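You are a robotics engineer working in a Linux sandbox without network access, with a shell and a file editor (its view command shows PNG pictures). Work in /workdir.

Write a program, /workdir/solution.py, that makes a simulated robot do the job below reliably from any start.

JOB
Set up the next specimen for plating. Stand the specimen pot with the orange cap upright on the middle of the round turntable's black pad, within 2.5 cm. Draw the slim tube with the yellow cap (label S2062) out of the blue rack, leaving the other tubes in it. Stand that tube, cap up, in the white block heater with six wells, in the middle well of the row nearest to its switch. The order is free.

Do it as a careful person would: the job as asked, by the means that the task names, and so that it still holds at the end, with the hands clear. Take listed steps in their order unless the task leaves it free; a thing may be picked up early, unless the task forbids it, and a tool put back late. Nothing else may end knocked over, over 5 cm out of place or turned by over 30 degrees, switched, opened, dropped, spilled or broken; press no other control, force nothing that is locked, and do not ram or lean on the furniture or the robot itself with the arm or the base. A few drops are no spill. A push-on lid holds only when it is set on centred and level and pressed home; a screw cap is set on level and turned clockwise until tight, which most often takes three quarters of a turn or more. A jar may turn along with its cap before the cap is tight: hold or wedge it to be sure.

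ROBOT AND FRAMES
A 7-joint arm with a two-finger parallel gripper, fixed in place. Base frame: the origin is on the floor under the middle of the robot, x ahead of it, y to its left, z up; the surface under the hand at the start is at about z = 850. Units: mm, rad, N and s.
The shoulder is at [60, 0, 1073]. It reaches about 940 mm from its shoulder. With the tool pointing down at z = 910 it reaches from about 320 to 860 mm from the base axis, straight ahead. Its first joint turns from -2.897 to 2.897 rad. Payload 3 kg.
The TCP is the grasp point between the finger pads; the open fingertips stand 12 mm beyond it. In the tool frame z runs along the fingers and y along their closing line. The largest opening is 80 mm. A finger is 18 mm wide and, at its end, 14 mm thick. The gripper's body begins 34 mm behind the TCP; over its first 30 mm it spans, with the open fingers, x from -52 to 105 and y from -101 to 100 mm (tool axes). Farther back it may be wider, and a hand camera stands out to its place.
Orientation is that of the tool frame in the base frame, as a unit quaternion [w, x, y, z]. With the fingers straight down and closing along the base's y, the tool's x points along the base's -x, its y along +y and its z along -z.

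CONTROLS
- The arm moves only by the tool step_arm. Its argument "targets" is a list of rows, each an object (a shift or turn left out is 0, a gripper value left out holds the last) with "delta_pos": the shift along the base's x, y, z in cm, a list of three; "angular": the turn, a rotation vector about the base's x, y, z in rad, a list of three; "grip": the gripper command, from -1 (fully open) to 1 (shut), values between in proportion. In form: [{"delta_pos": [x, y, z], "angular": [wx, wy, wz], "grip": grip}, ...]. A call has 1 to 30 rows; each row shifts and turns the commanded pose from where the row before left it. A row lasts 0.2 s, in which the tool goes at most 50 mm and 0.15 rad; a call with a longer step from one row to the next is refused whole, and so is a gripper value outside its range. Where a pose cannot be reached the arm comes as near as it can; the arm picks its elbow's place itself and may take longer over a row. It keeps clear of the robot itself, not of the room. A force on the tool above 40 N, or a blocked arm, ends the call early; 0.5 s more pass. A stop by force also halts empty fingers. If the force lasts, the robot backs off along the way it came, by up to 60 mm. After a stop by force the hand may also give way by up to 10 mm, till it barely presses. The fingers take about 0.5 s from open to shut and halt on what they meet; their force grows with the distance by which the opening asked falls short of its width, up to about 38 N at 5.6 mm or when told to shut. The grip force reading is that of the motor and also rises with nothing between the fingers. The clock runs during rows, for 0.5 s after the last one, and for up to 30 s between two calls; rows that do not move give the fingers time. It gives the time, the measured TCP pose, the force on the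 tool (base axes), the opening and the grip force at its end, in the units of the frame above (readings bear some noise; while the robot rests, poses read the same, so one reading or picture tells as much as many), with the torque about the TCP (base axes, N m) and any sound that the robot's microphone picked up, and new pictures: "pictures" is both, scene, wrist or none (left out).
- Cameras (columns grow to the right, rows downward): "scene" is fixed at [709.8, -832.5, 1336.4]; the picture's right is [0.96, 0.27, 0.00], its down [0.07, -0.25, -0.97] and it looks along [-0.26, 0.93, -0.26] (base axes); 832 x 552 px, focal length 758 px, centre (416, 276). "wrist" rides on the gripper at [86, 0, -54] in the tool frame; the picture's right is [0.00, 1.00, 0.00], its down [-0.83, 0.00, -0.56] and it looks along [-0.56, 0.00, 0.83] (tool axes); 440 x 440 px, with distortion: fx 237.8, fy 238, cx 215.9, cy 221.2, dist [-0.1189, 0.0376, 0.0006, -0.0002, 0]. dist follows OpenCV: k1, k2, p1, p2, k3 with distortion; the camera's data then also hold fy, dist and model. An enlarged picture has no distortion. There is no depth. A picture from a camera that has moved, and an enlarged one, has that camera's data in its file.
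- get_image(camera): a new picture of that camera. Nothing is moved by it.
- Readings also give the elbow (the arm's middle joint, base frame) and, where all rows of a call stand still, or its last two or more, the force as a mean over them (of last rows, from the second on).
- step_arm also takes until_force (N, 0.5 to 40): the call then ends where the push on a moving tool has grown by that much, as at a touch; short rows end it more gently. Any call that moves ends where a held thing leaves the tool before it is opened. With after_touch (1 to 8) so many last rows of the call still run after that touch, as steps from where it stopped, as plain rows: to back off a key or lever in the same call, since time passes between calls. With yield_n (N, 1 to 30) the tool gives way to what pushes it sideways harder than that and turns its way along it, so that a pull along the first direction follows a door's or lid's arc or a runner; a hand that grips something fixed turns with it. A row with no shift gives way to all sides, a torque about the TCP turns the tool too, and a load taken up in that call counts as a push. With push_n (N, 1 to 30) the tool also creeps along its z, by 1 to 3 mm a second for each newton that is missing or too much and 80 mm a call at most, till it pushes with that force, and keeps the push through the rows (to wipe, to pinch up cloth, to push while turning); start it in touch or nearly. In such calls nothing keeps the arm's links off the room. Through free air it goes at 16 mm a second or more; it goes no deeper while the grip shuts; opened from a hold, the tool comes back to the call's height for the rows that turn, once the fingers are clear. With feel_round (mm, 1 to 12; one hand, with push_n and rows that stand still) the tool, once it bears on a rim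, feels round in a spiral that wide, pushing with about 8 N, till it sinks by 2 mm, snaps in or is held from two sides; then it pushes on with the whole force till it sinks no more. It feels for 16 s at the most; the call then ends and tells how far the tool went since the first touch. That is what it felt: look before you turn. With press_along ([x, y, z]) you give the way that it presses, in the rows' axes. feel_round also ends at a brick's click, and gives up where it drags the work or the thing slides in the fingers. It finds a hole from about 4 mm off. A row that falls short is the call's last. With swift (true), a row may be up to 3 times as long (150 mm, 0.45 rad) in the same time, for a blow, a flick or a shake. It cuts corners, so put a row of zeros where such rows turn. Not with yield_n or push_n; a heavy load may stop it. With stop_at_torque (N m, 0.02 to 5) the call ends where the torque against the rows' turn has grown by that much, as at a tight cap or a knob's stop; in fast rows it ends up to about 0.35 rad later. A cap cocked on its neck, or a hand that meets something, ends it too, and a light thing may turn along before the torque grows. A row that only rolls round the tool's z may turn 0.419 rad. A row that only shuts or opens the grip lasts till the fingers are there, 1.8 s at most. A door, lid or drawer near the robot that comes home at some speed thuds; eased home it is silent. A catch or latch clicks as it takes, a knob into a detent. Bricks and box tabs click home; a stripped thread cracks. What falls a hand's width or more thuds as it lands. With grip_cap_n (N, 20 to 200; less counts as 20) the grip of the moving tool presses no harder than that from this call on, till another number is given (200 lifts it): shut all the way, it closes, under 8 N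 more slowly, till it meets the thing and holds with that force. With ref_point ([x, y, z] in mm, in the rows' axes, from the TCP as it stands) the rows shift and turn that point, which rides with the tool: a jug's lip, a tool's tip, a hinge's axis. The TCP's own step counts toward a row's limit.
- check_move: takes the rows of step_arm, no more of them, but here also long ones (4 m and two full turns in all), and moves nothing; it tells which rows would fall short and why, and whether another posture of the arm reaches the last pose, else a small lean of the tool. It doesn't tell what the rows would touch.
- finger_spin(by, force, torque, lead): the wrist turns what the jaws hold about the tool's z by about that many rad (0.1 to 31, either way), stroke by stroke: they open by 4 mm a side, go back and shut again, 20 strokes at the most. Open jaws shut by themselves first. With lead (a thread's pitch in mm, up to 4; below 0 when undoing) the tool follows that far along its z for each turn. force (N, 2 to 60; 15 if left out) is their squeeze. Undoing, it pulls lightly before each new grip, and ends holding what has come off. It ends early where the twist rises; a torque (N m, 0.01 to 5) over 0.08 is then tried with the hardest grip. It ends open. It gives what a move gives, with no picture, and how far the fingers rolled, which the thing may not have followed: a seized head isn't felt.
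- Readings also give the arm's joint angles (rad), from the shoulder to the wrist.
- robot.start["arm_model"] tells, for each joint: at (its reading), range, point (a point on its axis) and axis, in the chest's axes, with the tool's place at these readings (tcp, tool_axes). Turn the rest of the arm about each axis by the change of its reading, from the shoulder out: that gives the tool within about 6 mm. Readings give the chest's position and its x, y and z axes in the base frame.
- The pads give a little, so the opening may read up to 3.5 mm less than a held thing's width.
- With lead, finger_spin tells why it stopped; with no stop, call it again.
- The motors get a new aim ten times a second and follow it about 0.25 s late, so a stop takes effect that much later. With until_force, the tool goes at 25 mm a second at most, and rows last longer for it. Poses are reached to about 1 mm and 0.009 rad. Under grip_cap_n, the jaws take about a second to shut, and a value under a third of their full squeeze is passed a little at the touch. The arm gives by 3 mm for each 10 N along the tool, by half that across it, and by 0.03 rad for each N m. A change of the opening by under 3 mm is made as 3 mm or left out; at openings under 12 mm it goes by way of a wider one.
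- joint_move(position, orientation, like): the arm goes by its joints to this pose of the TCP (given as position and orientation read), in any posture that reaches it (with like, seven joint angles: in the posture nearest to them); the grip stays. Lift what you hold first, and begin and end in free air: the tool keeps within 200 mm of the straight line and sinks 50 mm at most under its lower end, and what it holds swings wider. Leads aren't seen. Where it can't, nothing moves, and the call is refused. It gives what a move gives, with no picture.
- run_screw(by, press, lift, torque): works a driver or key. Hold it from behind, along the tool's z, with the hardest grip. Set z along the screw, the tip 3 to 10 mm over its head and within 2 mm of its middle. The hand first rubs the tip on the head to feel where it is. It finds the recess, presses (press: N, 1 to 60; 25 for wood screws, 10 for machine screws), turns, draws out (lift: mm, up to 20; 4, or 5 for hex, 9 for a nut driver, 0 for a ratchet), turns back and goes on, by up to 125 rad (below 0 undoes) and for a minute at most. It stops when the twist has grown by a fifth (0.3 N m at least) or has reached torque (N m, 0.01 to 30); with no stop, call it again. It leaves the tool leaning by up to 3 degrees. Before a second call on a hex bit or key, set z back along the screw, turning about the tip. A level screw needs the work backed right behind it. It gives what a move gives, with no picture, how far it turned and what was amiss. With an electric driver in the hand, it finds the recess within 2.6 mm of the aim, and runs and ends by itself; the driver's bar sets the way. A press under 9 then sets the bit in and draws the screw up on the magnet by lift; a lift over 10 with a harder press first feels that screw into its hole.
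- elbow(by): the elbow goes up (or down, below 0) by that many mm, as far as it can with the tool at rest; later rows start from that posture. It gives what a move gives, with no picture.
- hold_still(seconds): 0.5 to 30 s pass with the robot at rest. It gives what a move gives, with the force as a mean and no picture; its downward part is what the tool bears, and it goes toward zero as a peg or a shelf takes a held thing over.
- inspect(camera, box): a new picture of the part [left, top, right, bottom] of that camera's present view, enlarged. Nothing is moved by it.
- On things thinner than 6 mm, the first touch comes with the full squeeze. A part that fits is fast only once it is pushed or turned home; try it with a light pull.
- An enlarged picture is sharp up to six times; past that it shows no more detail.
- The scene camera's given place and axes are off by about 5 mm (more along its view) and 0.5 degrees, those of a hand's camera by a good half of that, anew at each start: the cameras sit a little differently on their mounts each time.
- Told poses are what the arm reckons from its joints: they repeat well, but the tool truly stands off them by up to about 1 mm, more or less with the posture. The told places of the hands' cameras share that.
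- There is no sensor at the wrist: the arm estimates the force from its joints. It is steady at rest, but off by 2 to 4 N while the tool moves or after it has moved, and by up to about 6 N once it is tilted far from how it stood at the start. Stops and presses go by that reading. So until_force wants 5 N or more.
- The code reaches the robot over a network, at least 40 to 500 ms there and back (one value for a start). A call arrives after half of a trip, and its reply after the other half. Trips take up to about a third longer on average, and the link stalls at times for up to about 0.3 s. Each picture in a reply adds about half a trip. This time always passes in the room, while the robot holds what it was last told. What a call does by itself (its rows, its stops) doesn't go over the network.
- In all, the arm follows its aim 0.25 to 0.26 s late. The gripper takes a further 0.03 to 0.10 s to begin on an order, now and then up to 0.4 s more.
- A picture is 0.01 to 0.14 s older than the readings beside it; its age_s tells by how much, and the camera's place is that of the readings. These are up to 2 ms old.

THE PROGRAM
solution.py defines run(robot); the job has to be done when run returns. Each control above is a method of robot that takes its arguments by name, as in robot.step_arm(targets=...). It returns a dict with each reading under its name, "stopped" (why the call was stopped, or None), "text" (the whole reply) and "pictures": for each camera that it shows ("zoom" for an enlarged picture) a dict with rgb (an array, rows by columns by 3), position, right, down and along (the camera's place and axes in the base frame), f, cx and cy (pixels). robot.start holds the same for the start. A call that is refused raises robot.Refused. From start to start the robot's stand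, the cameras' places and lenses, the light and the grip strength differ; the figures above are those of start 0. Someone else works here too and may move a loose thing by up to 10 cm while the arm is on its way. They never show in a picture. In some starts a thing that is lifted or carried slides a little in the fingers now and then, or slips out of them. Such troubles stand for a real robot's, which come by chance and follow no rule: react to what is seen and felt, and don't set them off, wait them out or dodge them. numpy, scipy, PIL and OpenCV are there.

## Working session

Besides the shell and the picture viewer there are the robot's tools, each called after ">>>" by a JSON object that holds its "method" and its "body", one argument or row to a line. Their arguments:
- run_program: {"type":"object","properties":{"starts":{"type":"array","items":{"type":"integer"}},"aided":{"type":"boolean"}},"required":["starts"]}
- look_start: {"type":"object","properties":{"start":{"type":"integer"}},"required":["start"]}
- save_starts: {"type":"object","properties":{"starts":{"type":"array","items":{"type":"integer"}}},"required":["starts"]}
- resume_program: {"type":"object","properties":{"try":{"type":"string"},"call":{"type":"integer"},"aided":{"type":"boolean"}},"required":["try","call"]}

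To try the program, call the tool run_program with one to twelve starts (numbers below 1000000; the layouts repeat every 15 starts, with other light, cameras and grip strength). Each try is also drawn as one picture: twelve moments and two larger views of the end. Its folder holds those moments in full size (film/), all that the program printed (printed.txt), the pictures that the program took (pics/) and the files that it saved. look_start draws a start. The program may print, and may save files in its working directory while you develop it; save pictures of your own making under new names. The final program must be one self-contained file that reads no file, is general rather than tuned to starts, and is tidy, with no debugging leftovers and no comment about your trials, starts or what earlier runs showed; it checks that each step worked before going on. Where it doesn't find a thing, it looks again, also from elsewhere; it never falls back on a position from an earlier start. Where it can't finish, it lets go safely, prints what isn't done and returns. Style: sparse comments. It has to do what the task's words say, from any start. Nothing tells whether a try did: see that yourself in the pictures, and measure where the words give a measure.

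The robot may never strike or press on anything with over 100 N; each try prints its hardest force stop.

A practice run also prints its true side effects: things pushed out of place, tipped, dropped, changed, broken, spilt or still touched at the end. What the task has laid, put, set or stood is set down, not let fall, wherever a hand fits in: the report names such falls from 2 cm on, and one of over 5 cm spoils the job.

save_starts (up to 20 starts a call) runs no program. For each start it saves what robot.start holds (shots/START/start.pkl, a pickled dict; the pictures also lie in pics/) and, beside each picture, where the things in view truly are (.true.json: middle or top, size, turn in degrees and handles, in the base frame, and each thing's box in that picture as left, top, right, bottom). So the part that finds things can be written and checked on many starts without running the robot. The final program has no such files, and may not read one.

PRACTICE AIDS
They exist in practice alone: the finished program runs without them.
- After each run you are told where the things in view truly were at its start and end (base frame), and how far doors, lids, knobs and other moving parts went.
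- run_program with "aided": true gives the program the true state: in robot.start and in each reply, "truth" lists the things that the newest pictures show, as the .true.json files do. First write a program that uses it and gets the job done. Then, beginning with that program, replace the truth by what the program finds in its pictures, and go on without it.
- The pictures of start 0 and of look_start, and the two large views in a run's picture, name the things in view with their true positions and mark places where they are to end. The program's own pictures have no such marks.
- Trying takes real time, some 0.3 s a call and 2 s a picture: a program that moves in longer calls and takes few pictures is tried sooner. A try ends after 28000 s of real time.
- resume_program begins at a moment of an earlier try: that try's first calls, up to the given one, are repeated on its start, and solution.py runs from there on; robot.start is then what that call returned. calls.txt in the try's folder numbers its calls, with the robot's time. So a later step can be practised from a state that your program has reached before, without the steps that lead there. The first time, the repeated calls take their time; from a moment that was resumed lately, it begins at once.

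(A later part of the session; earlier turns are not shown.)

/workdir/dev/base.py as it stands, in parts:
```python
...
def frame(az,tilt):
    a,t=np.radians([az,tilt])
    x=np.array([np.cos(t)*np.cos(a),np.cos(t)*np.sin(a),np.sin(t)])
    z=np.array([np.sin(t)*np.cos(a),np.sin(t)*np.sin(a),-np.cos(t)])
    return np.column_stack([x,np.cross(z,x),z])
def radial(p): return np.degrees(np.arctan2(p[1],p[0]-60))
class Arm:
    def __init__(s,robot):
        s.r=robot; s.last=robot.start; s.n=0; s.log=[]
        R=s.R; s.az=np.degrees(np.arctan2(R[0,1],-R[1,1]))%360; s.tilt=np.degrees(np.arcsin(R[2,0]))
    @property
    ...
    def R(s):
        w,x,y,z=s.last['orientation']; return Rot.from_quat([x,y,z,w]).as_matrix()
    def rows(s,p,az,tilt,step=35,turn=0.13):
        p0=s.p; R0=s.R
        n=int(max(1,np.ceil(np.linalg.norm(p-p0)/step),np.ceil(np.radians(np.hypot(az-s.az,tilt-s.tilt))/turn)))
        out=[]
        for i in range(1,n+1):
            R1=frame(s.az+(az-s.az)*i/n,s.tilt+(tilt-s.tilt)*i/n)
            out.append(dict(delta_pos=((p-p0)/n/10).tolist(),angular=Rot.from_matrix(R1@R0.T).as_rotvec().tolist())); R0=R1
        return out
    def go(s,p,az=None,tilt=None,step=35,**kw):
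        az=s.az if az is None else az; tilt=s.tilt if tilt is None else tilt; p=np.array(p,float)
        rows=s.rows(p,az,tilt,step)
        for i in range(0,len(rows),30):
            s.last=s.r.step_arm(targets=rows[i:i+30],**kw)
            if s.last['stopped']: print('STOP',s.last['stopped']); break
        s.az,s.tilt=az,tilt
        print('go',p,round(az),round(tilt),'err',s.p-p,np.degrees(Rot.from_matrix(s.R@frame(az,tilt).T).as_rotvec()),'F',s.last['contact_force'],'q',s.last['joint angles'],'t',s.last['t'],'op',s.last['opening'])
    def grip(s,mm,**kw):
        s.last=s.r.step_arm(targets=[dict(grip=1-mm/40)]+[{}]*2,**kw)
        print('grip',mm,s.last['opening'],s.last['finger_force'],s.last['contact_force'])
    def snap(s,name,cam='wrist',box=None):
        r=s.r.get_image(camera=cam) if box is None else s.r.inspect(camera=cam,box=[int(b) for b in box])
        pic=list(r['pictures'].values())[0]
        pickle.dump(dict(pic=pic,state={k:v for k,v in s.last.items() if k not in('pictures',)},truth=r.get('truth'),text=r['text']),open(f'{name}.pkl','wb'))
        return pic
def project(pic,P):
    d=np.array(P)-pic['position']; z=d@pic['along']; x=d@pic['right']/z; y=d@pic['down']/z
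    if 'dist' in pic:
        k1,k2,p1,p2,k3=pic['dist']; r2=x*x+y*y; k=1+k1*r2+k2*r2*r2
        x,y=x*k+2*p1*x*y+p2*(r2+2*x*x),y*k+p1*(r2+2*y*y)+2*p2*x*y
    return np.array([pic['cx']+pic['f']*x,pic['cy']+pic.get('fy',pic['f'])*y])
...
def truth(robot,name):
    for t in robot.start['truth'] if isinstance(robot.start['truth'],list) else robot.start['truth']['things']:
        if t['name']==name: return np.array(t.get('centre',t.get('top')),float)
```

>>> {"method": "run_program", "body": {
  "starts": [1]
}}

```text
start 1: the program ran to its end; ended at 44 s after 59 calls; force stops 0; side effects: none; picture: runs/004_start1/film.png
truly, at the start (base frame, mm): specimen pot middle [484.0, 272.0, 884.0], turned 135.0 degrees; turntable's pad top [728.0, 318.0, 882.0], turned 135.0 degrees; sample tube middle [400.0, 665.0, 903.0], turned -32.0 degrees; block heater's middle front well top [700.0, 629.0, 900.0], turned 135.0 degrees; pot cap middle [590.0, 166.0, 915.0], turned 135.0 degrees; pot cap middle [484.0, 272.0, 915.0], turned 135.0 degrees; specimen pot middle [590.0, 166.0, 884.0], turned 135.0 degrees; wire loop middle [820.0, 215.0, 960.0], turned 135.0 degrees; wire loop middle [851.0, 183.0, 960.0], turned 135.0 degrees
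truly, at the end (base frame, mm): specimen pot middle [484.0, 272.0, 884.0], turned 135.0 degrees; turntable's pad top [728.0, 318.0, 882.0], turned 135.0 degrees; sample tube middle [400.0, 665.0, 903.0], turned -32.0 degrees; block heater's middle front well top [700.0, 629.0, 900.0], turned 135.0 degrees; block heater switch middle [627.0, 607.0, 911.0], turned to 0.0 degrees (shut 0.0, open 90.0); block heater middle [686.0, 615.0, 896.0], turned -45.0 degrees; tube cap middle [450.0, 614.0, 948.0], turned -21.0 degrees; petri dish lid middle [544.0, 495.0, 861.0], turned -20.0 degrees; chocolate agar dish middle [544.0, 495.0, 857.0], turned -20.0 degrees; block heater plug middle [754.0, 740.0, 935.0], turned -45.0 degrees; petri dish lid middle [629.0, 417.0, 861.0], turned -45.0 degrees; blood agar dish middle [629.0, 417.0, 857.0], turned -45.0 degrees; sample tube middle [450.0, 614.0, 903.0], turned -21.0 degrees; block heater cord middle [741.0, 712.0, 867.0]; steriliser switch middle [803.0, 421.0, 897.0], turned to 0.0 degrees (shut 0.0, open 90.0); tube cap middle [400.0, 614.0, 948.0], turned -54.0 degrees
truly, parts that move: block heater switch turns from 0 (shut) to 90 (open) degrees: 0 at the start, 0 to 0 on the way, 0 at the end; steriliser switch turns from 0 (shut) to 90 (open) degrees: 0 at the start, 0 to 0 on the way, 0 at the end; mixer cup slides from 0 (shut) to 4 (open) mm: -0 at the start, -0 to -0 on the way, -0 at the end; vortex mixer switch turns from 0 (shut) to 90 (open) degrees: 0 at the start, 0 to 0 on the way, 0 at the end
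9  0.04] [-0.4, 0.3, -0.3]
hold 12.8 [-0.7 -0.3 -0.4] cam [-0.6 -0.4  0. ] [ 0.1  -0.09  0.04] [-0.4, 0.3, -0.3]
zero 13.8 [-0.7 -0.3 -0.4] cam [-0.6 -0.4  0. ] [ 0.1  -0.09  0.04] [-0.4, 0.3, -0.3]
zero 14.7 [-0.7 -0.3 -0.4] cam [-0.6 -0.4  0. ] [ 0.1  -0.09  0.04] [-0.4, 0.3, -0.3]
[0.05, 0, 0] 15.7 [ 0.3 -0.6 -0.5] cam [ 0.5 -0.7  0. ] [ 0.07 -0.08  0.05] [-0.4, 0.5, -0.3]
[0.05, 0, 0] 16.6 [ 0.3 -0.7 -0.4] cam [ 0.4 -0.7  0.1] [ 0.07 -0.09  0.05] [-0.4, 0.5, -0.4]
[-0.05, 0, 0] 17.6 [ 0.3 -0.7 -0.4] cam [ 0.4 -0.7  0. ] [ 0.07 -0.09  0.05] [-0.5, 0.5, -0.4]
[-0.05, 0, 0] 18.5 [-0.7 -0.3 -0.4] cam [-0.7 -0.5  0.1] [ 0.11 -0.11  0.04] [0.1, 0.3, -0.1]
[0, 0.1, 0] 19.4 [-0.5  0.8 -0.7] cam [-0.2  0.4 -0.1] [ 0.09 -0.09  0.05] [-0.1, 0.3, -0.2]
[0, -0.1, 0] 20.4 [-0.8 -0.6 -0.2] cam [-0.6 -0.5  0.1] [ 0.1  -0.09  0.02] [-0.6, 0.3, -0.2]
[0, 0, -0.5] 21.3 [-0.7 -0.2 -4.9] cam [-0.3 -0.4 -4.6] [ 0.11 -0.1   0.03] [0.5, 0.4, -0.2]
[0, 0, -0.5] 22.3 [ -1.1  -0.4 -10.4] cam [-0.7 -0.4 -9.9] [ 0.08 -0.09  0.05] [0.1, -0.3, -0.4]
[0, 0, 1] 23.2 [-0.8 -0.3  0.1] cam [-0.4 -0.2  0.6] [ 0.09 -0.12  0.06] [-0.8, 0.3, -0.9]
[0, 0, 0] 24.1 [-0.8 -0.4 -0.4] cam [-0.4 -0.2  0.2] [ 0.09 -0.09  0.04] [-0.7, 0.3, -0.8]
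[0, 0, -0.5]+0 25.7 [-0.5 -0.4 -4.8] cam [-0.3 -0.4 -4.3] [ 0.08 -0.09  0.03] [-0.9, -0.2, 0.2]
[0, 0, -0.5]+0 27.2 [ -0.8  -0.2 -10.2] cam [-0.4 -0.4 -9.7] [ 0.1  -0.09  0.04] [-1.4, 0.2, 0.1]
[0, 0, 1]+0 28.8 [-0.8 -0.1 -0.4] cam [-0.6 -0.3  0.2] [ 0.1  -0.08  0.03] [-0.8, -0.4, -0.3]
[0, 0, -0.5]uf 29.7 [-0.8  0.  -4.6] cam [-0.7  0.1 -4.9] [ 0.09 -0.08  0.04] [-0.5, 0.1, 0.4]
[0, 0, -0.5]uf 30.7 [  0.   -0.1 -10.1] cam [ 0.3 -0.1 -9.5] [ 0.09 -0.09  0.04] [-0.4, -0.5, 0.3]
[0, 0, 1]uf 31.8 [ 0.  -0.3 -0.2] cam [0.4 0.  0.1] [ 0.08 -0.08  0.03] [1.1, -0.1, -0.6]
[3, 0, 0] 33.6 [29.2  0.9 -0.2] cam [29.4  1.1  0.2] [ 0.09 -0.1   0.04] [-0.9, 0.3, -0.9]
hold 35.3 [29.2  0.8 -0.3] cam [29.5  1.   0.1] [ 0.1  -0.09  0.04] [-0.9, 0.3, -0.9]
[-3, 0, 0] 36.3 [-0.4 -0.3 -0.4] cam [-0.8  0.2  1. ] [ 0.17 -0.16  0.03] [1.0, 0.2, -0.9]
hold 38.0 [-0.8  0.5  0.1] cam [-0.5  0.2  0.8] [ 0.11 -0.08  0.03] [0.6, 0.3, -0.4]
[0, 3, 0] 39.7 [-0.1 29.9  0.4] cam [ 0.2 30.   0.8] [ 0.1  -0.1   0.02] [-0.7, 0.7, -1.0]
hold 41.4 [-0.2 29.9  0.2] cam [ 0.2 30.   0.7] [ 0.09 -0.1   0.03] [-0.8, 0.8, -1.0]
[0, -3, 0] 42.4 [-0.7  0.6 -1.6] cam [ 0.1 -0.2  0.1] [ 0.14 -0.14  0.06] [0.6, 0.1, -0.7]
hold 44.1 [ 0.  -0.8 -0.3] cam [ 0.1 -0.7  0.4] [ 0.09 -0.1   0.03] [1.0, -0.2, -0.2]
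```

```bash
cd /workdir; python3 - <<'EOF'
import re
s=open('dev/base.py').read()
s=s.replace("s.r=robot; s.last=robot.start; s.n=0; s.log=[]","s.r=robot; s.last=robot.start; s.c=np.array(robot.start['position'],float); s.f=open('log.txt','w')")
s=s.replace("s.tilt=np.degrees(np.arcsin(R[2,0]))","s.tilt=0; s.az=180")
s=s.replace("p0=s.p; R0=s.R","p0=s.c; R0=frame(s.az,s.tilt)")
s=s.replace("print('STOP',s.last['stopped']); break","s.log('STOP',s.last['stopped']); break")
s=s.replace("s.az,s.tilt=az,tilt\n","s.az,s.tilt=az,tilt; s.c=s.p if s.last['stopped'] else p\n")
s=s.replace("print('go'","s.log('go'").replace("print('grip'","s.log('grip'")
s=s.replace("    def grip(s","    def log(s,*a): print(*a,file=s.f,flush=True)\n    def grip(s")
open('dev/base.py','w').write(s)
EOF
cat > dev/e2.py <<'EOF'
def zbox(p,P,h):
    u=np.clip(project(p,P),h,440-h); return [u[0]-h,u[1]-h,u[0]+h,u[1]+h]
def show(a,tag,names):
    for t in a.last['truth']:
        if t['name'] in names and np.linalg.norm(np.array(t['centre'])[:2]-a.c[:2])<25: a.log('   ',tag,t['name'],np.array(t['centre'])-a.c,'tilt',t.get('tilt'))
def now(a,name):
    r=a.r.hold_still(seconds=0.5)
    return np.array([t for t in r['truth'] if t['name']==name][0]['centre'])
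def pol(b,r,z): return [60+r*np.cos(np.radians(b)),r*np.sin(np.radians(b)),z]
def run(robot):
    a=Arm(robot)
    pot=truth(robot,'specimen pot'); pad=truth(robot,"turntable's pad"); tube=truth(robot,'sample tube'); well=truth(robot,"block heater's middle front well")
    T=36; TN=['sample tube','tube cap']
    a.go(pol(20,480,1200),360+20,36); a.snap('s0')
    a.grip(0); a.snap('f0',box=[150,240,290,380]); a.grip(80);  a.snap('f80',box=[60,160,380,440])
    a.go(pol(50,520,1200),360+50,40); a.snap('s1')
    az=360+radial(well); d=np.array([np.cos(np.radians(az)),np.sin(np.radians(az)),0])
    c=well-25*d; c[2]=1060
    a.go(c,az,T); p=a.snap('h0'); a.snap('h0z',box=zbox(p,well+18*d+[0,0,42],90))
    c=np.array([tube[0]-15,tube[1],1080]); a.go(c,360,T); p=a.snap('t0')
    tube=now(a,'sample tube')
    a.grip(28)
    a.go([tube[0]-10,tube[1],1000]); p=a.snap('t1'); a.snap('t1z',box=zbox(p,tube+[0,0,52],90))
    tube=now(a,'sample tube')
    a.go([tube[0]+1,tube[1],985]); a.go([tube[0]+1,tube[1],952],until_force=8); a.snap('t2z',box=[140,200,300,360])
    a.grip(0); a.snap('t3z',box=[140,200,300,360]); show(a,'gripped',TN)
    a.go([tube[0]+1,tube[1],985],step=15); show(a,'lifted',TN)
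    a.go([tube[0]+1,tube[1],1075],step=25); a.snap('t5z',box=[140,200,300,360]); show(a,'up',TN)
    c=well-4*d; c[2]=1062
    a.go(c+[0,0,10],az,T); show(a,'carried',TN); a.go(c); show(a,'over',TN); p=a.snap('w0'); a.snap('w0z',box=[126,180,306,360]); a.snap('w0zz',box=[176,230,256,310])
    if a.last['opening']>10:
        c=well+d; c[2]=1046; a.go(c); a.snap('w1z',box=[126,180,306,360]); show(a,'near',TN)
        c[2]=992; a.go(c,until_force=6,step=10); show(a,'in',TN); a.snap('w2z',box=[126,180,306,360])
    a.grip(34); a.go(a.c+[0,0,60]); p=a.snap('w3')
    a.go([500,350,1150],300,10); a.grip(80)
    az=180+radial(pot)
    c=pad.copy(); c[2]=1130; c[:2]*=0.85
    a.go(c,180+radial(pad),0); p=a.snap('d0'); a.snap('d0z',box=zbox(p,pad,70))
    c=pot.copy(); c[2]=1050; a.go(c,az,0); a.snap('p0')
    pot=now(a,'specimen pot')
    c=pot.copy(); c[2]=970; a.go(c); a.snap('p1')
    pot=now(a,'specimen pot')
    c=pot.copy(); c[2]=970; a.go(c)
    c[2]=912; a.go(c,step=15); a.snap('p15'); a.grip(0); a.snap('p2'); show(a,'pot',['specimen pot'])
    c[2]=975; a.go(c,step=20); a.snap('p3'); show(a,'pot',['specimen pot'])
    c=pad.copy(); c[2]=975; a.go(c,180+radial(pad)); a.snap('p4'); show(a,'pot',['specimen pot'])
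    c[2]=935; a.go(c,until_force=6,step=10); show(a,'pot',['specimen pot'])
    a.grip(80); c[2]=1020; a.go(c); a.snap('p6'); a.go([c[0]-80,c[1],1130]); a.snap('p7')
EOF
cat dev/base.py dev/e2.py > solution.py
```

```text
(no output)
```

>>> {"method": "run_program", "body": {
  "starts": [0,3,4,5,6,7,8,9,10,11,12,13],
  "aided": true
}}

```text
start 0: the program ran to its end; ended at 67 s after 61 calls; force stops 0; side effects: none; picture: runs/005_start0/film.png
truly, at the start (base frame, mm): specimen pot middle [414.0, 131.0, 884.0], turned 135.0 degrees; turntable's pad top [658.0, 177.0, 882.0], turned 135.0 degrees; sample tube middle [329.0, 524.0, 903.0], turned -32.0 degrees; block heater's middle front well top [629.0, 488.0, 900.0], turned 135.0 degrees; tube cap middle [303.0, 499.0, 948.0], turned -65.0 degrees; tube cap middle [303.0, 549.0, 948.0], turned -43.0 degrees; tube cap middle [329.0, 524.0, 948.0], turned -32.0 degrees; tube cap middle [329.0, 473.0, 948.0], turned -54.0 degrees; tube cap middle [380.0, 473.0, 948.0], turned -21.0 degrees; sample tube middle [303.0, 499.0, 903.0], turned -65.0 degrees; sample tube middle [303.0, 549.0, 903.0], turned -43.0 degrees; sample tube middle [329.0, 473.0, 903.0], turned -54.0 degrees; sample tube middle [380.0, 473.0, 903.0], turned -21.0 degrees; blue tube rack middle [329.0, 499.0, 875.0], turned -45.0 degrees; white tube rack middle [194.0, 633.0, 875.0], turned -45.0 degrees; vortex mixer switch middle [421.0, 608.0, 901.0], turned to 0.0 degrees (shut 0.0, open 90.0)
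truly, at the end (base frame, mm): specimen pot middle [414.0, 131.0, 884.0], turned 135.0 degrees; turntable's pad top [658.0, 177.0, 882.0], turned 135.0 degrees; sample tube middle [329.0, 524.0, 903.0], turned -32.0 degrees; block heater's middle front well top [629.0, 488.0, 900.0], turned 135.0 degrees; wire loop middle [749.0, 73.0, 960.0], turned 135.0 degrees; wire loop middle [780.0, 42.0, 960.0], turned 135.0 degrees; pot cap middle [520.0, 25.0, 915.0], turned 135.0 degrees; turntable disc middle [658.0, 177.0, 877.0], turned to 0.0 degrees (shut 0.0, open 360.0); pot cap middle [414.0, 131.0, 915.0], turned 135.0 degrees; steriliser switch middle [732.0, 279.0, 897.0], turned to 0.0 degrees (shut 0.0, open 90.0); plate turntable middle [658.0, 177.0, 860.0], turned -45.0 degrees; petri dish lid middle [559.0, 276.0, 861.0], turned -45.0 degrees; specimen pot middle [520.0, 25.0, 884.0], turned 135.0 degrees; blood agar dish middle [559.0, 276.0, 857.0], turned -45.0 degrees; loop stand middle [760.0, 53.0, 872.0], turned -45.0 degrees; loop steriliser middle [778.0, 311.0, 936.0], turned -45.0 degrees
truly, parts that move: vortex mixer switch turns from 0 (shut) to 90 (open) degrees: 0 at the start, 0 to 0 on the way, 0 at the end; turntable disc turns from 0 (shut) to 360 (open) degrees: 0 at the start, 0 to 0 on the way, 0 at the end; steriliser switch turns from 0 (shut) to 90 (open) degrees: 0 at the start, 0 to 0 on the way, 0 at the end; block heater switch turns from 0 (shut) to 90 (open) degrees: 0 at the start, 0 to 0 on the way, 0 at the end; mixer cup slides from 0 (shut) to 4 (open) mm: -0 at the start, -0 to -0 on the way, -0 at the end

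start 3: the program ran to its end; ended at 88 s after 65 calls; force stops 0; side effects: none; picture: runs/005_start3/film.png
truly, at the start (base frame, mm): specimen pot middle [449.0, 166.0, 884.0], turned 135.0 degrees; turntable's pad top [693.0, 212.0, 882.0], turned 135.0 degrees; sample tube middle [364.0, 559.0, 903.0], turned -32.0 degrees; block heater's middle front well top [665.0, 523.0, 900.0], turned 135.0 degrees; tube cap middle [339.0, 534.0, 948.0], turned -65.0 degrees; tube cap middle [339.0, 585.0, 948.0], turned -43.0 degrees; tube cap middle [364.0, 508.0, 948.0], turned -54.0 degrees; tube cap middle [364.0, 559.0, 948.0], turned -32.0 degrees; sample tube middle [339.0, 534.0, 903.0], turned -65.0 degrees; sample tube middle [339.0, 585.0, 903.0], turned -43.0 degrees; tube cap middle [415.0, 508.0, 948.0], turned -21.0 degrees; sample tube middle [364.0, 508.0, 903.0], turned -54.0 degrees; white tube rack middle [230.0, 668.0, 875.0], turned -45.0 degrees; blue tube rack middle [364.0, 534.0, 875.0], turned -45.0 degrees; sample tube middle [415.0, 508.0, 903.0], turned -21.0 degrees; vortex mixer switch middle [457.0, 643.0, 901.0], turned to 0.0 degrees (shut 0.0, open 90.0)
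truly, at the end (base frame, mm): specimen pot middle [693.0, 212.0, 916.0], turned 131.0 degrees; turntable's pad top [693.0, 212.0, 882.0], turned 135.0 degrees; sample tube middle [665.0, 523.0, 949.0], turned 9.0 degrees; block heater's middle front well top [665.0, 523.0, 900.0], turned 135.0 degrees; pot cap middle [693.0, 212.0, 947.0], turned 131.0 degrees; turntable disc middle [693.0, 212.0, 877.0], turned to -0.2 degrees (shut 0.0, open 360.0); pot cap middle [555.0, 60.0, 915.0], turned 135.0 degrees; wire loop middle [784.0, 108.0, 960.0], turned 135.0 degrees; plate turntable middle [693.0, 212.0, 860.0], turned -45.0 degrees; petri dish lid middle [594.0, 311.0, 861.0], turned -45.0 degrees; blood agar dish middle [594.0, 311.0, 857.0], turned -45.0 degrees; specimen pot middle [555.0, 60.0, 884.0], turned 135.0 degrees; steriliser switch middle [767.0, 315.0, 897.0], turned to 0.0 degrees (shut 0.0, open 90.0); wire loop middle [816.0, 77.0, 960.0], turned 135.0 degrees; petri dish lid middle [509.0, 389.0, 861.0], turned -20.0 degrees; loop stand middle [795.0, 88.0, 872.0], turned -45.0 degrees
truly, parts that move: vortex mixer switch turns from 0 (shut) to 90 (open) degrees: 0 at the start, 0 to 0 on the way, 0 at the end; turntable disc turns from 0 (shut) to 360 (open) degrees: 0 at the start, -0.2 to 0 on the way, -0.2 at the end; steriliser switch turns from 0 (shut) to 90 (open) degrees: 0 at the start, 0 to 0 on the way, 0 at the end; block heater switch turns from 0 (shut) to 90 (open) degrees: 0 at the start, 0 to 0 on the way, 0 at the end; mixer cup slides from 0 (shut) to 4 (open) mm: -0 at the start, -0 to -0 on the way, -0 at the end

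start 4: the program ran to its end; ended at 86 s after 65 calls; force stops 0; side effects: reject/cap is still touched; picture: runs/005_start4/film.png
truly, at the start (base frame, mm): specimen pot middle [449.0, 237.0, 884.0], turned 135.0 degrees; turntable's pad top [693.0, 283.0, 882.0], turned 135.0 degrees; sample tube middle [364.0, 630.0, 903.0], turned -32.0 degrees; block heater's middle front well top [665.0, 594.0, 900.0], turned 135.0 degrees; pot cap middle [555.0, 131.0, 915.0], turned 135.0 degrees; specimen pot middle [555.0, 131.0, 884.0], turned 135.0 degrees; pot cap middle [449.0, 237.0, 915.0], turned 135.0 degrees
truly, at the end (base frame, mm): specimen pot middle [622.0, 266.0, 1101.0], turned 127.0 degrees; turntable's pad top [693.0, 283.0, 882.0], turned 136.0 degrees; sample tube middle [665.0, 594.0, 949.0], turned 13.0 degrees; block heater's middle front well top [665.0, 594.0, 900.0], turned 135.0 degrees; pot cap middle [622.0, 266.0, 1132.0], turned 127.0 degrees; turntable disc middle [693.0, 283.0, 877.0], turned to 0.6 degrees (shut 0.0, open 360.0); pot cap middle [555.0, 131.0, 915.0], turned 135.0 degrees; wire loop middle [784.0, 179.0, 960.0], turned 135.0 degrees; plate turntable middle [693.0, 283.0, 860.0], turned -45.0 degrees; petri dish lid middle [594.0, 382.0, 861.0], turned -45.0 degrees; blood agar dish middle [594.0, 382.0, 857.0], turned -45.0 degrees; steriliser switch middle [767.0, 385.0, 897.0], turned to 0.0 degrees (shut 0.0, open 90.0); specimen pot middle [555.0, 131.0, 884.0], turned 135.0 degrees; wire loop middle [816.0, 148.0, 960.0], turned 135.0 degrees; petri dish lid middle [509.0, 460.0, 861.0], turned -20.0 degrees; loop stand middle [795.0, 159.0, 872.0], turned -45.0 degrees
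truly, parts that move: turntable disc turns from 0 (shut) to 360 (open) degrees: 0 at the start, 0 to 0.6 on the way, 0.6 at the end; block heater switch turns from 0 (shut) to 90 (open) degrees: 0 at the start, 0 to 0 on the way, 0 at the end; mixer cup slides from 0 (shut) to 4 (open) mm: -0 at the start, -0 to -0 on the way, -0 at the end; steriliser switch turns from 0 (shut) to 90 (open) degrees: 0 at the start, 0 to 0 on the way, 0 at the end; vortex mixer switch turns from 0 (shut) to 90 (open) degrees: 0 at the start, 0 to 0 on the way, 0 at the end

start 5: the program ran to its end; ended at 72 s after 65 calls; force stops 0; side effects: none; picture: runs/005_start5/film.png
truly, at the start (base frame, mm): specimen pot middle [378.0, 166.0, 884.0], turned 135.0 degrees; turntable's pad top [622.0, 212.0, 882.0], turned 135.0 degrees; sample tube middle [293.0, 559.0, 903.0], turned -32.0 degrees; block heater's middle front well top [594.0, 523.0, 900.0], turned 135.0 degrees; pot cap middle [378.0, 166.0, 915.0], turned 135.0 degrees; pot cap middle [484.0, 60.0, 915.0], turned 135.0 degrees; specimen pot middle [484.0, 60.0, 884.0], turned 135.0 degrees; petri dish lid middle [523.0, 311.0, 861.0], turned -45.0 degrees; turntable disc middle [622.0, 212.0, 877.0], turned to 0.0 degrees (shut 0.0, open 360.0); blood agar dish middle [523.0, 311.0, 857.0], turned -45.0 degrees; petri dish lid middle [438.0, 389.0, 861.0], turned -20.0 degrees; plate turntable middle [622.0, 212.0, 860.0], turned -45.0 degrees; wire loop middle [714.0, 108.0, 960.0], turned 135.0 degrees; chocolate agar dish middle [438.0, 389.0, 857.0], turned -20.0 degrees; wire loop middle [745.0, 77.0, 960.0], turned 135.0 degrees; tube cap middle [344.0, 508.0, 948.0], turned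 -21.0 degrees
truly, at the end (base frame, mm): specimen pot middle [622.0, 213.0, 916.0], turned 128.0 degrees; turntable's pad top [622.0, 212.0, 882.0], turned 135.0 degrees; sample tube middle [593.0, 524.0, 949.0], turned 14.0 degrees; block heater's middle front well top [594.0, 523.0, 900.0], turned 135.0 degrees; pot cap middle [622.0, 213.0, 947.0], turned 128.0 degrees; turntable disc middle [622.0, 212.0, 877.0], turned to 0.1 degrees (shut 0.0, open 360.0); pot cap middle [484.0, 60.0, 915.0], turned 135.0 degrees; wire loop middle [714.0, 108.0, 960.0], turned 135.0 degrees; plate turntable middle [622.0, 212.0, 860.0], turned -45.0 degrees; petri dish lid middle [523.0, 311.0, 861.0], turned -45.0 degrees; blood agar dish middle [523.0, 311.0, 857.0], turned -45.0 degrees; specimen pot middle [484.0, 60.0, 884.0], turned 135.0 degrees; steriliser switch middle [697.0, 315.0, 897.0], turned to 0.0 degrees (shut 0.0, open 90.0); wire loop middle [745.0, 77.0, 960.0], turned 135.0 degrees; petri dish lid middle [438.0, 389.0, 861.0], turned -20.0 degrees; loop stand middle [725.0, 88.0, 872.0], turned -45.0 degrees
truly, parts that move: turntable disc turns from 0 (shut) to 360 (open) degrees: 0 at the start, 0 to 0.1 on the way, 0.1 at the end; steriliser switch turns from 0 (shut) to 90 (open) degrees: 0 at the start, 0 to 0 on the way, 0 at the end; block heater switch turns from 0 (shut) to 90 (open) degrees: 0 at the start, 0 to 0 on the way, 0 at the end; mixer cup slides from 0 (shut) to 4 (open) mm: -0 at the start, -0 to -0 on the way, -0 at the end; vortex mixer switch turns from 0 (shut) to 90 (open) degrees: 0 at the start, 0 to 0 on the way, 0 at the end

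start 6: the program ran to its end; ended at 68 s after 65 calls; force stops 0; side effects: none; picture: runs/005_start6/film.png
truly, at the start (base frame, mm): specimen pot middle [484.0, 131.0, 884.0], turned 135.0 degrees; turntable's pad top [728.0, 177.0, 882.0], turned 135.0 degrees; sample tube middle [400.0, 524.0, 903.0], turned -32.0 degrees; block heater's middle front well top [700.0, 488.0, 900.0], turned 135.0 degrees; tube cap middle [400.0, 473.0, 948.0], turned -54.0 degrees; tube cap middle [450.0, 473.0, 948.0], turned -21.0 degrees; pot cap middle [484.0, 131.0, 915.0], turned 135.0 degrees; tube cap middle [374.0, 499.0, 948.0], turned -65.0 degrees; tube cap middle [400.0, 524.0, 948.0], turned -32.0 degrees; sample tube middle [400.0, 473.0, 903.0], turned -54.0 degrees; sample tube middle [450.0, 473.0, 903.0], turned -21.0 degrees; petri dish lid middle [544.0, 354.0, 861.0], turned -20.0 degrees; tube cap middle [374.0, 549.0, 948.0], turned -43.0 degrees; sample tube middle [374.0, 499.0, 903.0], turned -65.0 degrees; chocolate agar dish middle [544.0, 354.0, 857.0], turned -20.0 degrees; blue tube rack middle [400.0, 499.0, 875.0], turned -45.0 degrees
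truly, at the end (base frame, mm): specimen pot middle [733.0, 160.0, 916.0], turned 133.0 degrees; turntable's pad top [728.0, 177.0, 882.0], turned 135.0 degrees; sample tube middle [700.0, 487.0, 949.0], turned 5.0 degrees; block heater's middle front well top [700.0, 488.0, 900.0], turned 135.0 degrees; pot cap middle [733.0, 160.0, 947.0], turned 133.0 degrees; turntable disc middle [728.0, 177.0, 877.0], turned to -0.1 degrees (shut 0.0, open 360.0); pot cap middle [590.0, 25.0, 915.0], turned 135.0 degrees; wire loop middle [820.0, 73.0, 960.0], turned 135.0 degrees; plate turntable middle [728.0, 177.0, 860.0], turned -45.0 degrees; petri dish lid middle [629.0, 276.0, 861.0], turned -45.0 degrees; blood agar dish middle [629.0, 276.0, 857.0], turned -45.0 degrees; specimen pot middle [590.0, 25.0, 884.0], turned 135.0 degrees; steriliser switch middle [803.0, 279.0, 897.0], turned to 0.0 degrees (shut 0.0, open 90.0); wire loop middle [851.0, 42.0, 960.0], turned 135.0 degrees; petri dish lid middle [544.0, 354.0, 861.0], turned -20.0 degrees; loop stand middle [831.0, 53.0, 872.0], turned -45.0 degrees
truly, parts that move: turntable disc turns from 0 (shut) to 360 (open) degrees: 0 at the start, -0.1 to 0 on the way, -0.1 at the end; block heater switch turns from 0 (shut) to 90 (open) degrees: 0 at the start, 0 to 0 on the way, 0 at the end; mixer cup slides from 0 (shut) to 4 (open) mm: -0 at the start, -0 to -0 on the way, -0 at the end; steriliser switch turns from 0 (shut) to 90 (open) degrees: 0 at the start, 0 to 0 on the way, 0 at the end; vortex mixer switch turns from 0 (shut) to 90 (open) degrees: 0 at the start, 0 to 0 on the way, 0 at the end

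start 7: the program ran to its end; ended at 79 s after 65 calls; force stops 0; side effects: none; picture: runs/005_start7/film.png
truly, at the start (base frame, mm): specimen pot middle [414.0, 131.0, 884.0], turned 135.0 degrees; turntable's pad top [658.0, 177.0, 882.0], turned 135.0 degrees; sample tube middle [329.0, 524.0, 903.0], turned -32.0 degrees; block heater's middle front well top [629.0, 488.0, 900.0], turned 135.0 degrees; pot cap middle [520.0, 25.0, 915.0], turned 135.0 degrees; specimen pot middle [520.0, 25.0, 884.0], turned 135.0 degrees; pot cap middle [414.0, 131.0, 915.0], turned 135.0 degrees; wire loop middle [749.0, 73.0, 960.0], turned 135.0 degrees; wire loop middle [780.0, 42.0, 960.0], turned 135.0 degrees; loop stand middle [760.0, 53.0, 872.0], turned -45.0 degrees; turntable disc middle [658.0, 177.0, 877.0], turned to 0.0 degrees (shut 0.0, open 360.0); plate turntable middle [658.0, 177.0, 860.0], turned -45.0 degrees
truly, at the end (base frame, mm): specimen pot middle [663.0, 160.0, 916.0], turned 131.0 degrees; turntable's pad top [658.0, 177.0, 882.0], turned 136.0 degrees; sample tube middle [629.0, 488.0, 949.0], turned 8.0 degrees; block heater's middle front well top [629.0, 488.0, 900.0], turned 135.0 degrees; pot cap middle [663.0, 160.0, 947.0], turned 131.0 degrees; turntable disc middle [658.0, 177.0, 877.0], turned to 0.6 degrees (shut 0.0, open 360.0); pot cap middle [520.0, 25.0, 915.0], turned 135.0 degrees; wire loop middle [749.0, 73.0, 960.0], turned 135.0 degrees; plate turntable middle [658.0, 177.0, 860.0], turned -45.0 degrees; petri dish lid middle [559.0, 276.0, 861.0], turned -45.0 degrees; blood agar dish middle [559.0, 276.0, 857.0], turned -45.0 degrees; specimen pot middle [520.0, 25.0, 884.0],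 turned 135.0 degrees; steriliser switch middle [732.0, 279.0, 897.0], turned to 0.0 degrees (shut 0.0, open 90.0); wire loop middle [780.0, 42.0, 960.0], turned 135.0 degrees; petri dish lid middle [474.0, 354.0, 861.0], turned -20.0 degrees; loop stand middle [760.0, 53.0, 872.0], turned -45.0 degrees
truly, parts that move: turntable disc turns from 0 (shut) to 360 (open) degrees: 0 at the start, 0 to 0.7 on the way, 0.6 at the end; steriliser switch turns from 0 (shut) to 90 (open) degrees: 0 at the start, 0 to 0 on the way, 0 at the end; block heater switch turns from 0 (shut) to 90 (open) degrees: 0 at the start, 0 to 0 on the way, 0 at the end; mixer cup slides from 0 (shut) to 4 (open) mm: -0 at the start, -0 to -0 on the way, -0 at the end; vortex mixer switch turns from 0 (shut) to 90 (open) degrees: 0 at the start, 0 to 0 on the way, 0 at the end

start 8: the program ran to its end; ended at 75 s after 65 calls; force stops 0; side effects: none; picture: runs/005_start8/film.png
truly, at the start (base frame, mm): specimen pot middle [484.0, 272.0, 884.0], turned 135.0 degrees; turntable's pad top [728.0, 318.0, 882.0], turned 135.0 degrees; sample tube middle [400.0, 665.0, 903.0], turned -32.0 degrees; block heater's middle front well top [700.0, 629.0, 900.0], turned 135.0 degrees; pot cap middle [484.0, 272.0, 915.0], turned 135.0 degrees; pot cap middle [590.0, 166.0, 915.0], turned 135.0 degrees; specimen pot middle [590.0, 166.0, 884.0], turned 135.0 degrees
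truly, at the end (base frame, mm): specimen pot middle [728.0, 319.0, 916.0], turned 128.0 degrees; turntable's pad top [728.0, 318.0, 882.0], turned 135.0 degrees; sample tube middle [699.0, 630.0, 949.0], turned 12.0 degrees; block heater's middle front well top [700.0, 629.0, 900.0], turned 135.0 degrees; pot cap middle [728.0, 319.0, 947.0], turned 128.0 degrees; turntable disc middle [728.0, 318.0, 877.0], turned to 0.2 degrees (shut 0.0, open 360.0); pot cap middle [590.0, 166.0, 915.0], turned 135.0 degrees; wire loop middle [820.0, 215.0, 960.0], turned 135.0 degrees; plate turntable middle [728.0, 318.0, 860.0], turned -45.0 degrees; petri dish lid middle [629.0, 417.0, 861.0], turned -45.0 degrees; blood agar dish middle [629.0, 417.0, 857.0], turned -45.0 degrees; specimen pot middle [590.0, 166.0, 884.0], turned 135.0 degrees; steriliser switch middle [803.0, 421.0, 897.0], turned to 0.0 degrees (shut 0.0, open 90.0); wire loop middle [851.0, 183.0, 960.0], turned 135.0 degrees; petri dish lid middle [544.0, 495.0, 861.0], turned -20.0 degrees; loop stand middle [831.0, 194.0, 872.0], turned -45.0 degrees
truly, parts that move: turntable disc turns from 0 (shut) to 360 (open) degrees: 0 at the start, 0 to 0.2 on the way, 0.2 at the end; block heater switch turns from 0 (shut) to 90 (open) degrees: 0 at the start, 0 to 0 on the way, 0 at the end; mixer cup slides from 0 (shut) to 4 (open) mm: -0 at the start, -0 to -0 on the way, -0 at the end; steriliser switch turns from 0 (shut) to 90 (open) degrees: 0 at the start, 0 to 0 on the way, 0 at the end; vortex mixer switch turns from 0 (shut) to 90 (open) degrees: 0 at the start, 0 to 0 on the way, 0 at the end

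start 9: the program crashed; ended at 13 s after 8 calls; force stops 0; side effects: none; picture: runs/005_start9/film.png
truly, at the start (base frame, mm): specimen pot middle [520.0, 237.0, 884.0], turned 135.0 degrees; turntable's pad top [764.0, 283.0, 882.0], turned 135.0 degrees; sample tube middle [435.0, 630.0, 903.0], turned -32.0 degrees; tube cap middle [435.0, 579.0, 948.0], turned -54.0 degrees; tube cap middle [409.0, 605.0, 948.0], turned -65.0 degrees; tube cap middle [486.0, 579.0, 948.0], turned -21.0 degrees; sample tube middle [435.0, 579.0, 903.0], turned -54.0 degrees; tube cap middle [435.0, 630.0, 948.0], turned -32.0 degrees; pot cap middle [520.0, 237.0, 915.0], turned 135.0 degrees; sample tube middle [409.0, 605.0, 903.0], turned -65.0 degrees; tube cap middle [409.0, 655.0, 948.0], turned -43.0 degrees; sample tube middle [486.0, 579.0, 903.0], turned -21.0 degrees; blue tube rack middle [435.0, 605.0, 875.0], turned -45.0 degrees; sample tube middle [409.0, 655.0, 903.0], turned -43.0 degrees; petri dish lid middle [580.0, 460.0, 861.0], turned -20.0 degrees; chocolate agar dish middle [580.0, 460.0, 857.0], turned -20.0 degrees
truly, at the end (base frame, mm): specimen pot middle [520.0, 237.0, 884.0], turned 135.0 degrees; turntable's pad top [764.0, 283.0, 882.0], turned 135.0 degrees; sample tube middle [435.0, 630.0, 903.0], turned -32.0 degrees; block heater's middle front well top [735.0, 594.0, 900.0], turned 135.0 degrees; tube cap middle [435.0, 579.0, 948.0], turned -54.0 degrees; tube cap middle [486.0, 579.0, 948.0], turned -21.0 degrees; tube cap middle [409.0, 605.0, 948.0], turned -65.0 degrees; tube cap middle [435.0, 630.0, 948.0], turned -32.0 degrees; pot cap middle [520.0, 237.0, 915.0], turned 135.0 degrees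; sample tube middle [435.0, 579.0, 903.0], turned -54.0 degrees; tube cap middle [409.0, 655.0, 948.0], turned -43.0 degrees; sample tube middle [486.0, 579.0, 903.0], turned -21.0 degrees; sample tube middle [409.0, 605.0, 903.0], turned -65.0 degrees; petri dish lid middle [580.0, 460.0, 861.0], turned -20.0 degrees; blue tube rack middle [435.0, 605.0, 875.0], turned -45.0 degrees; sample tube middle [409.0, 655.0, 903.0], turned -43.0 degrees
truly, parts that move: turntable disc turns from 0 (shut) to 360 (open) degrees: 0 at the start, 0 to 0 on the way, 0 at the end
Traceback (most recent call last):
  File "solution.py", line 71, in run
    az=360+radial(well); d=np.array([np.cos(np.radians(az)),np.sin(np.radians(az)),0])
           ~~~~~~^^^^^^
  File "solution.py", line 10, in radial
    def radial(p): return np.degrees(np.arctan2(p[1],p[0]-60))
                                                ~^^^
TypeError: 'NoneType' object is not subscriptable

start 10: the program ran to its end; ended at 82 s after 65 calls; force stops 0; side effects: none; picture: runs/005_start10/film.png
truly, at the start (base frame, mm): specimen pot middle [449.0, 166.0, 884.0], turned 135.0 degrees; turntable's pad top [693.0, 212.0, 882.0], turned 135.0 degrees; sample tube middle [364.0, 559.0, 903.0], turned -32.0 degrees; block heater's middle front well top [665.0, 523.0, 900.0], turned 135.0 degrees; pot cap middle [555.0, 60.0, 915.0], turned 135.0 degrees; pot cap middle [449.0, 166.0, 915.0], turned 135.0 degrees; specimen pot middle [555.0, 60.0, 884.0], turned 135.0 degrees; wire loop middle [784.0, 108.0, 960.0], turned 135.0 degrees; turntable disc middle [693.0, 212.0, 877.0], turned to 0.0 degrees (shut 0.0, open 360.0); wire loop middle [816.0, 77.0, 960.0],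 turned 135.0 degrees; plate turntable middle [693.0, 212.0, 860.0], turned -45.0 degrees; petri dish lid middle [594.0, 311.0, 861.0], turned -45.0 degrees; blood agar dish middle [594.0, 311.0, 857.0], turned -45.0 degrees; loop stand middle [795.0, 88.0, 872.0], turned -45.0 degrees; petri dish lid middle [509.0, 389.0, 861.0], turned -20.0 degrees; chocolate agar dish middle [509.0, 389.0, 857.0], turned -20.0 degrees
truly, at the end (base frame, mm): specimen pot middle [619.0, 195.0, 1102.0], turned 130.0 degrees; turntable's pad top [693.0, 212.0, 882.0], turned 135.0 degrees; sample tube middle [664.0, 524.0, 949.0], turned 9.0 degrees; block heater's middle front well top [665.0, 523.0, 900.0], turned 135.0 degrees; pot cap middle [619.0, 193.0, 1133.0], turned 130.0 degrees; turntable disc middle [693.0, 212.0, 877.0], turned to -0.1 degrees (shut 0.0, open 360.0); pot cap middle [555.0, 60.0, 915.0], turned 135.0 degrees; wire loop middle [784.0, 108.0, 960.0], turned 135.0 degrees; plate turntable middle [693.0, 212.0, 860.0], turned -45.0 degrees; petri dish lid middle [594.0, 311.0, 861.0], turned -45.0 degrees; blood agar dish middle [594.0, 311.0, 857.0], turned -45.0 degrees; steriliser switch middle [767.0, 315.0, 897.0], turned to 0.0 degrees (shut 0.0, open 90.0); specimen pot middle [555.0, 60.0, 884.0], turned 135.0 degrees; wire loop middle [816.0, 77.0, 960.0], turned 135.0 degrees; petri dish lid middle [509.0, 389.0, 861.0], turned -20.0 degrees; loop stand middle [795.0, 88.0, 872.0], turned -45.0 degrees
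truly, parts that move: turntable disc turns from 0 (shut) to 360 (open) degrees: 0 at the start, -0.1 to 0 on the way, -0.1 at the end; steriliser switch turns from 0 (shut) to 90 (open) degrees: 0 at the start, 0 to 0 on the way, 0 at the end; block heater switch turns from 0 (shut) to 90 (open) degrees: 0 at the start, 0 to 0 on the way, 0 at the end; mixer cup slides from 0 (shut) to 4 (open) mm: -0 at the start, -0 to -0 on the way, -0 at the end; vortex mixer switch turns from 0 (shut) to 90 (open) degrees: 0 at the start, 0 to 0 on the way, 0 at the end

start 11: the program ran to its end; ended at 90 s after 65 calls; force stops 0; side effects: none; picture: runs/005_start11/film.png
truly, at the start (base frame, mm): specimen pot middle [449.0, 237.0, 884.0], turned 135.0 degrees; turntable's pad top [693.0, 283.0, 882.0], turned 135.0 degrees; sample tube middle [364.0, 630.0, 903.0], turned -32.0 degrees; block heater's middle front well top [665.0, 594.0, 900.0], turned 135.0 degrees; pot cap middle [449.0, 237.0, 915.0], turned 135.0 degrees; tube cap middle [364.0, 579.0, 948.0], turned -54.0 degrees; tube cap middle [339.0, 605.0, 948.0], turned -65.0 degrees; tube cap middle [415.0, 579.0, 948.0], turned -21.0 degrees; sample tube middle [364.0, 579.0, 903.0], turned -54.0 degrees; pot cap middle [555.0, 131.0, 915.0], turned 135.0 degrees; tube cap middle [364.0, 630.0, 948.0], turned -32.0 degrees; sample tube middle [339.0, 605.0, 903.0], turned -65.0 degrees; sample tube middle [415.0, 579.0, 903.0], turned -21.0 degrees; petri dish lid middle [509.0, 460.0, 861.0], turned -20.0 degrees; tube cap middle [339.0, 655.0, 948.0], turned -43.0 degrees
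truly, at the end (base frame, mm): specimen pot middle [693.0, 284.0, 916.0], turned 128.0 degrees; turntable's pad top [693.0, 283.0, 882.0], turned 135.0 degrees; sample tube middle [663.0, 595.0, 949.0], turned 12.0 degrees; block heater's middle front well top [665.0, 594.0, 900.0], turned 135.0 degrees; pot cap middle [693.0, 284.0, 947.0], turned 128.0 degrees; turntable disc middle [693.0, 283.0, 877.0], turned to -0.1 degrees (shut 0.0, open 360.0); pot cap middle [555.0, 131.0, 915.0], turned 135.0 degrees; wire loop middle [784.0, 179.0, 960.0], turned 135.0 degrees; plate turntable middle [693.0, 283.0, 860.0], turned -45.0 degrees; petri dish lid middle [594.0, 382.0, 861.0], turned -45.0 degrees; blood agar dish middle [594.0, 382.0, 857.0], turned -45.0 degrees; steriliser switch middle [767.0, 385.0, 897.0], turned to 0.0 degrees (shut 0.0, open 90.0); specimen pot middle [555.0, 131.0, 884.0], turned 135.0 degrees; wire loop middle [816.0, 148.0, 960.0], turned 135.0 degrees; petri dish lid middle [509.0, 460.0, 861.0], turned -20.0 degrees; loop stand middle [795.0, 159.0, 872.0], turned -45.0 degrees
truly, parts that move: turntable disc turns from 0 (shut) to 360 (open) degrees: 0 at the start, -0.1 to 0 on the way, -0.1 at the end; block heater switch turns from 0 (shut) to 90 (open) degrees: 0 at the start, 0 to 0 on the way, 0 at the end; mixer cup slides from 0 (shut) to 4 (open) mm: -0 at the start, -0 to -0 on the way, -0 at the end; steriliser switch turns from 0 (shut) to 90 (open) degrees: 0 at the start, 0 to 0 on the way, 0 at the end; vortex mixer switch turns from 0 (shut) to 90 (open) degrees: 0 at the start, 0 to 0 on the way, 0 at the end

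start 12: the program ran to its end; ended at 86 s after 65 calls; force stops 0; side effects: none; picture: runs/005_start12/film.png
truly, at the start (base frame, mm): specimen pot middle [378.0, 166.0, 884.0], turned 135.0 degrees; turntable's pad top [622.0, 212.0, 882.0], turned 135.0 degrees; sample tube middle [293.0, 559.0, 903.0], turned -32.0 degrees; block heater's middle front well top [594.0, 523.0, 900.0], turned 135.0 degrees; pot cap middle [378.0, 166.0, 915.0], turned 135.0 degrees; pot cap middle [484.0, 60.0, 915.0], turned 135.0 degrees; specimen pot middle [484.0, 60.0, 884.0], turned 135.0 degrees; turntable disc middle [622.0, 212.0, 877.0], turned to 0.0 degrees (shut 0.0, open 360.0); petri dish lid middle [523.0, 311.0, 861.0], turned -45.0 degrees; wire loop middle [714.0, 108.0, 960.0], turned 135.0 degrees; blood agar dish middle [523.0, 311.0, 857.0], turned -45.0 degrees; plate turntable middle [622.0, 212.0, 860.0], turned -45.0 degrees; petri dish lid middle [438.0, 389.0, 861.0], turned -20.0 degrees; wire loop middle [745.0, 77.0, 960.0], turned 135.0 degrees; chocolate agar dish middle [438.0, 389.0, 857.0], turned -20.0 degrees; loop stand middle [725.0, 88.0, 872.0], turned -45.0 degrees
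truly, at the end (base frame, mm): specimen pot middle [621.0, 213.0, 916.0], turned 128.0 degrees; turntable's pad top [622.0, 212.0, 882.0], turned 135.0 degrees; sample tube middle [593.0, 524.0, 949.0], turned 12.0 degrees; block heater's middle front well top [594.0, 523.0, 900.0], turned 135.0 degrees; pot cap middle [621.0, 213.0, 947.0], turned 128.0 degrees; turntable disc middle [622.0, 212.0, 877.0], turned to 0.1 degrees (shut 0.0, open 360.0); pot cap middle [484.0, 60.0, 915.0], turned 135.0 degrees; wire loop middle [714.0, 108.0, 960.0], turned 135.0 degrees; plate turntable middle [622.0, 212.0, 860.0], turned -45.0 degrees; petri dish lid middle [523.0, 311.0, 861.0], turned -45.0 degrees; blood agar dish middle [523.0, 311.0, 857.0], turned -45.0 degrees; steriliser switch middle [697.0, 315.0, 897.0], turned to 0.0 degrees (shut 0.0, open 90.0); specimen pot middle [484.0, 60.0, 884.0], turned 135.0 degrees; wire loop middle [745.0, 77.0, 960.0], turned 135.0 degrees; petri dish lid middle [438.0, 389.0, 861.0], turned -20.0 degrees; loop stand middle [725.0, 88.0, 872.0], turned -45.0 degrees
truly, parts that move: turntable disc turns from 0 (shut) to 360 (open) degrees: 0 at the start, 0 to 0.1 on the way, 0.1 at the end; steriliser switch turns from 0 (shut) to 90 (open) degrees: 0 at the start, 0 to 0 on the way, 0 at the end; block heater switch turns from 0 (shut) to 90 (open) degrees: 0 at the start, 0 to 0 on the way, 0 at the end; mixer cup slides from 0 (shut) to 4 (open) mm: -0 at the start, -0 to -0 on the way, -0 at the end; vortex mixer switch turns from 0 (shut) to 90 (open) degrees: 0 at the start, 0 to 0 on the way, 0 at the end

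start 13: the program ran to its end; ended at 72 s after 61 calls; force stops 0; side effects: none; picture: runs/005_start13/film.png
truly, at the start (base frame, mm): specimen pot middle [484.0, 131.0, 884.0], turned 135.0 degrees; turntable's pad top [728.0, 177.0, 882.0], turned 135.0 degrees; sample tube middle [400.0, 524.0, 903.0], turned -32.0 degrees; block heater's middle front well top [700.0, 488.0, 900.0], turned 135.0 degrees; tube cap middle [374.0, 499.0, 948.0], turned -65.0 degrees; tube cap middle [400.0, 473.0, 948.0], turned -54.0 degrees; tube cap middle [374.0, 549.0, 948.0], turned -43.0 degrees; tube cap middle [400.0, 524.0, 948.0], turned -32.0 degrees; tube cap middle [450.0, 473.0, 948.0], turned -21.0 degrees; sample tube middle [374.0, 499.0, 903.0], turned -65.0 degrees; sample tube middle [400.0, 473.0, 903.0], turned -54.0 degrees; sample tube middle [374.0, 549.0, 903.0], turned -43.0 degrees; sample tube middle [450.0, 473.0, 903.0], turned -21.0 degrees; blue tube rack middle [400.0, 499.0, 875.0], turned -45.0 degrees; white tube rack middle [265.0, 633.0, 875.0], turned -45.0 degrees
truly, at the end (base frame, mm): specimen pot middle [484.0, 131.0, 884.0], turned 135.0 degrees; turntable's pad top [728.0, 177.0, 882.0], turned 135.0 degrees; sample tube middle [400.0, 524.0, 903.0], turned -32.0 degrees; block heater's middle front well top [700.0, 488.0, 900.0], turned 135.0 degrees; pot cap middle [484.0, 131.0, 915.0], turned 135.0 degrees; pot cap middle [590.0, 25.0, 915.0], turned 135.0 degrees; turntable disc middle [728.0, 177.0, 877.0], turned to 0.0 degrees (shut 0.0, open 360.0); petri dish lid middle [629.0, 276.0, 861.0], turned -45.0 degrees; specimen pot middle [590.0, 25.0, 884.0], turned 135.0 degrees; wire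 loop middle [820.0, 73.0, 960.0], turned 135.0 degrees; blood agar dish middle [629.0, 276.0, 857.0], turned -45.0 degrees; plate turntable middle [728.0, 177.0, 860.0], turned -45.0 degrees; steriliser switch middle [803.0, 279.0, 897.0], turned to 0.0 degrees (shut 0.0, open 90.0); wire loop middle [851.0, 42.0, 960.0], turned 135.0 degrees; petri dish lid middle [544.0, 354.0, 861.0], turned -20.0 degrees; chocolate agar dish middle [544.0, 354.0, 857.0], turned -20.0 degrees
truly, parts that move: turntable disc turns from 0 (shut) to 360 (open) degrees: 0 at the start, 0 to 0 on the way, 0 at the end; block heater switch turns from 0 (shut) to 90 (open) degrees: 0 at the start, 0 to 0 on the way, 0 at the end; mixer cup slides from 0 (shut) to 4 (open) mm: -0 at the start, -0 to -0 on the way, -0 at the end; steriliser switch turns from 0 (shut) to 90 (open) degrees: 0 at the start, 0 to 0 on the way, 0 at the end; vortex mixer switch turns from 0 (shut) to 90 (open) degrees: 0 at the start, 0 to 0 on the way, 0 at the end
```

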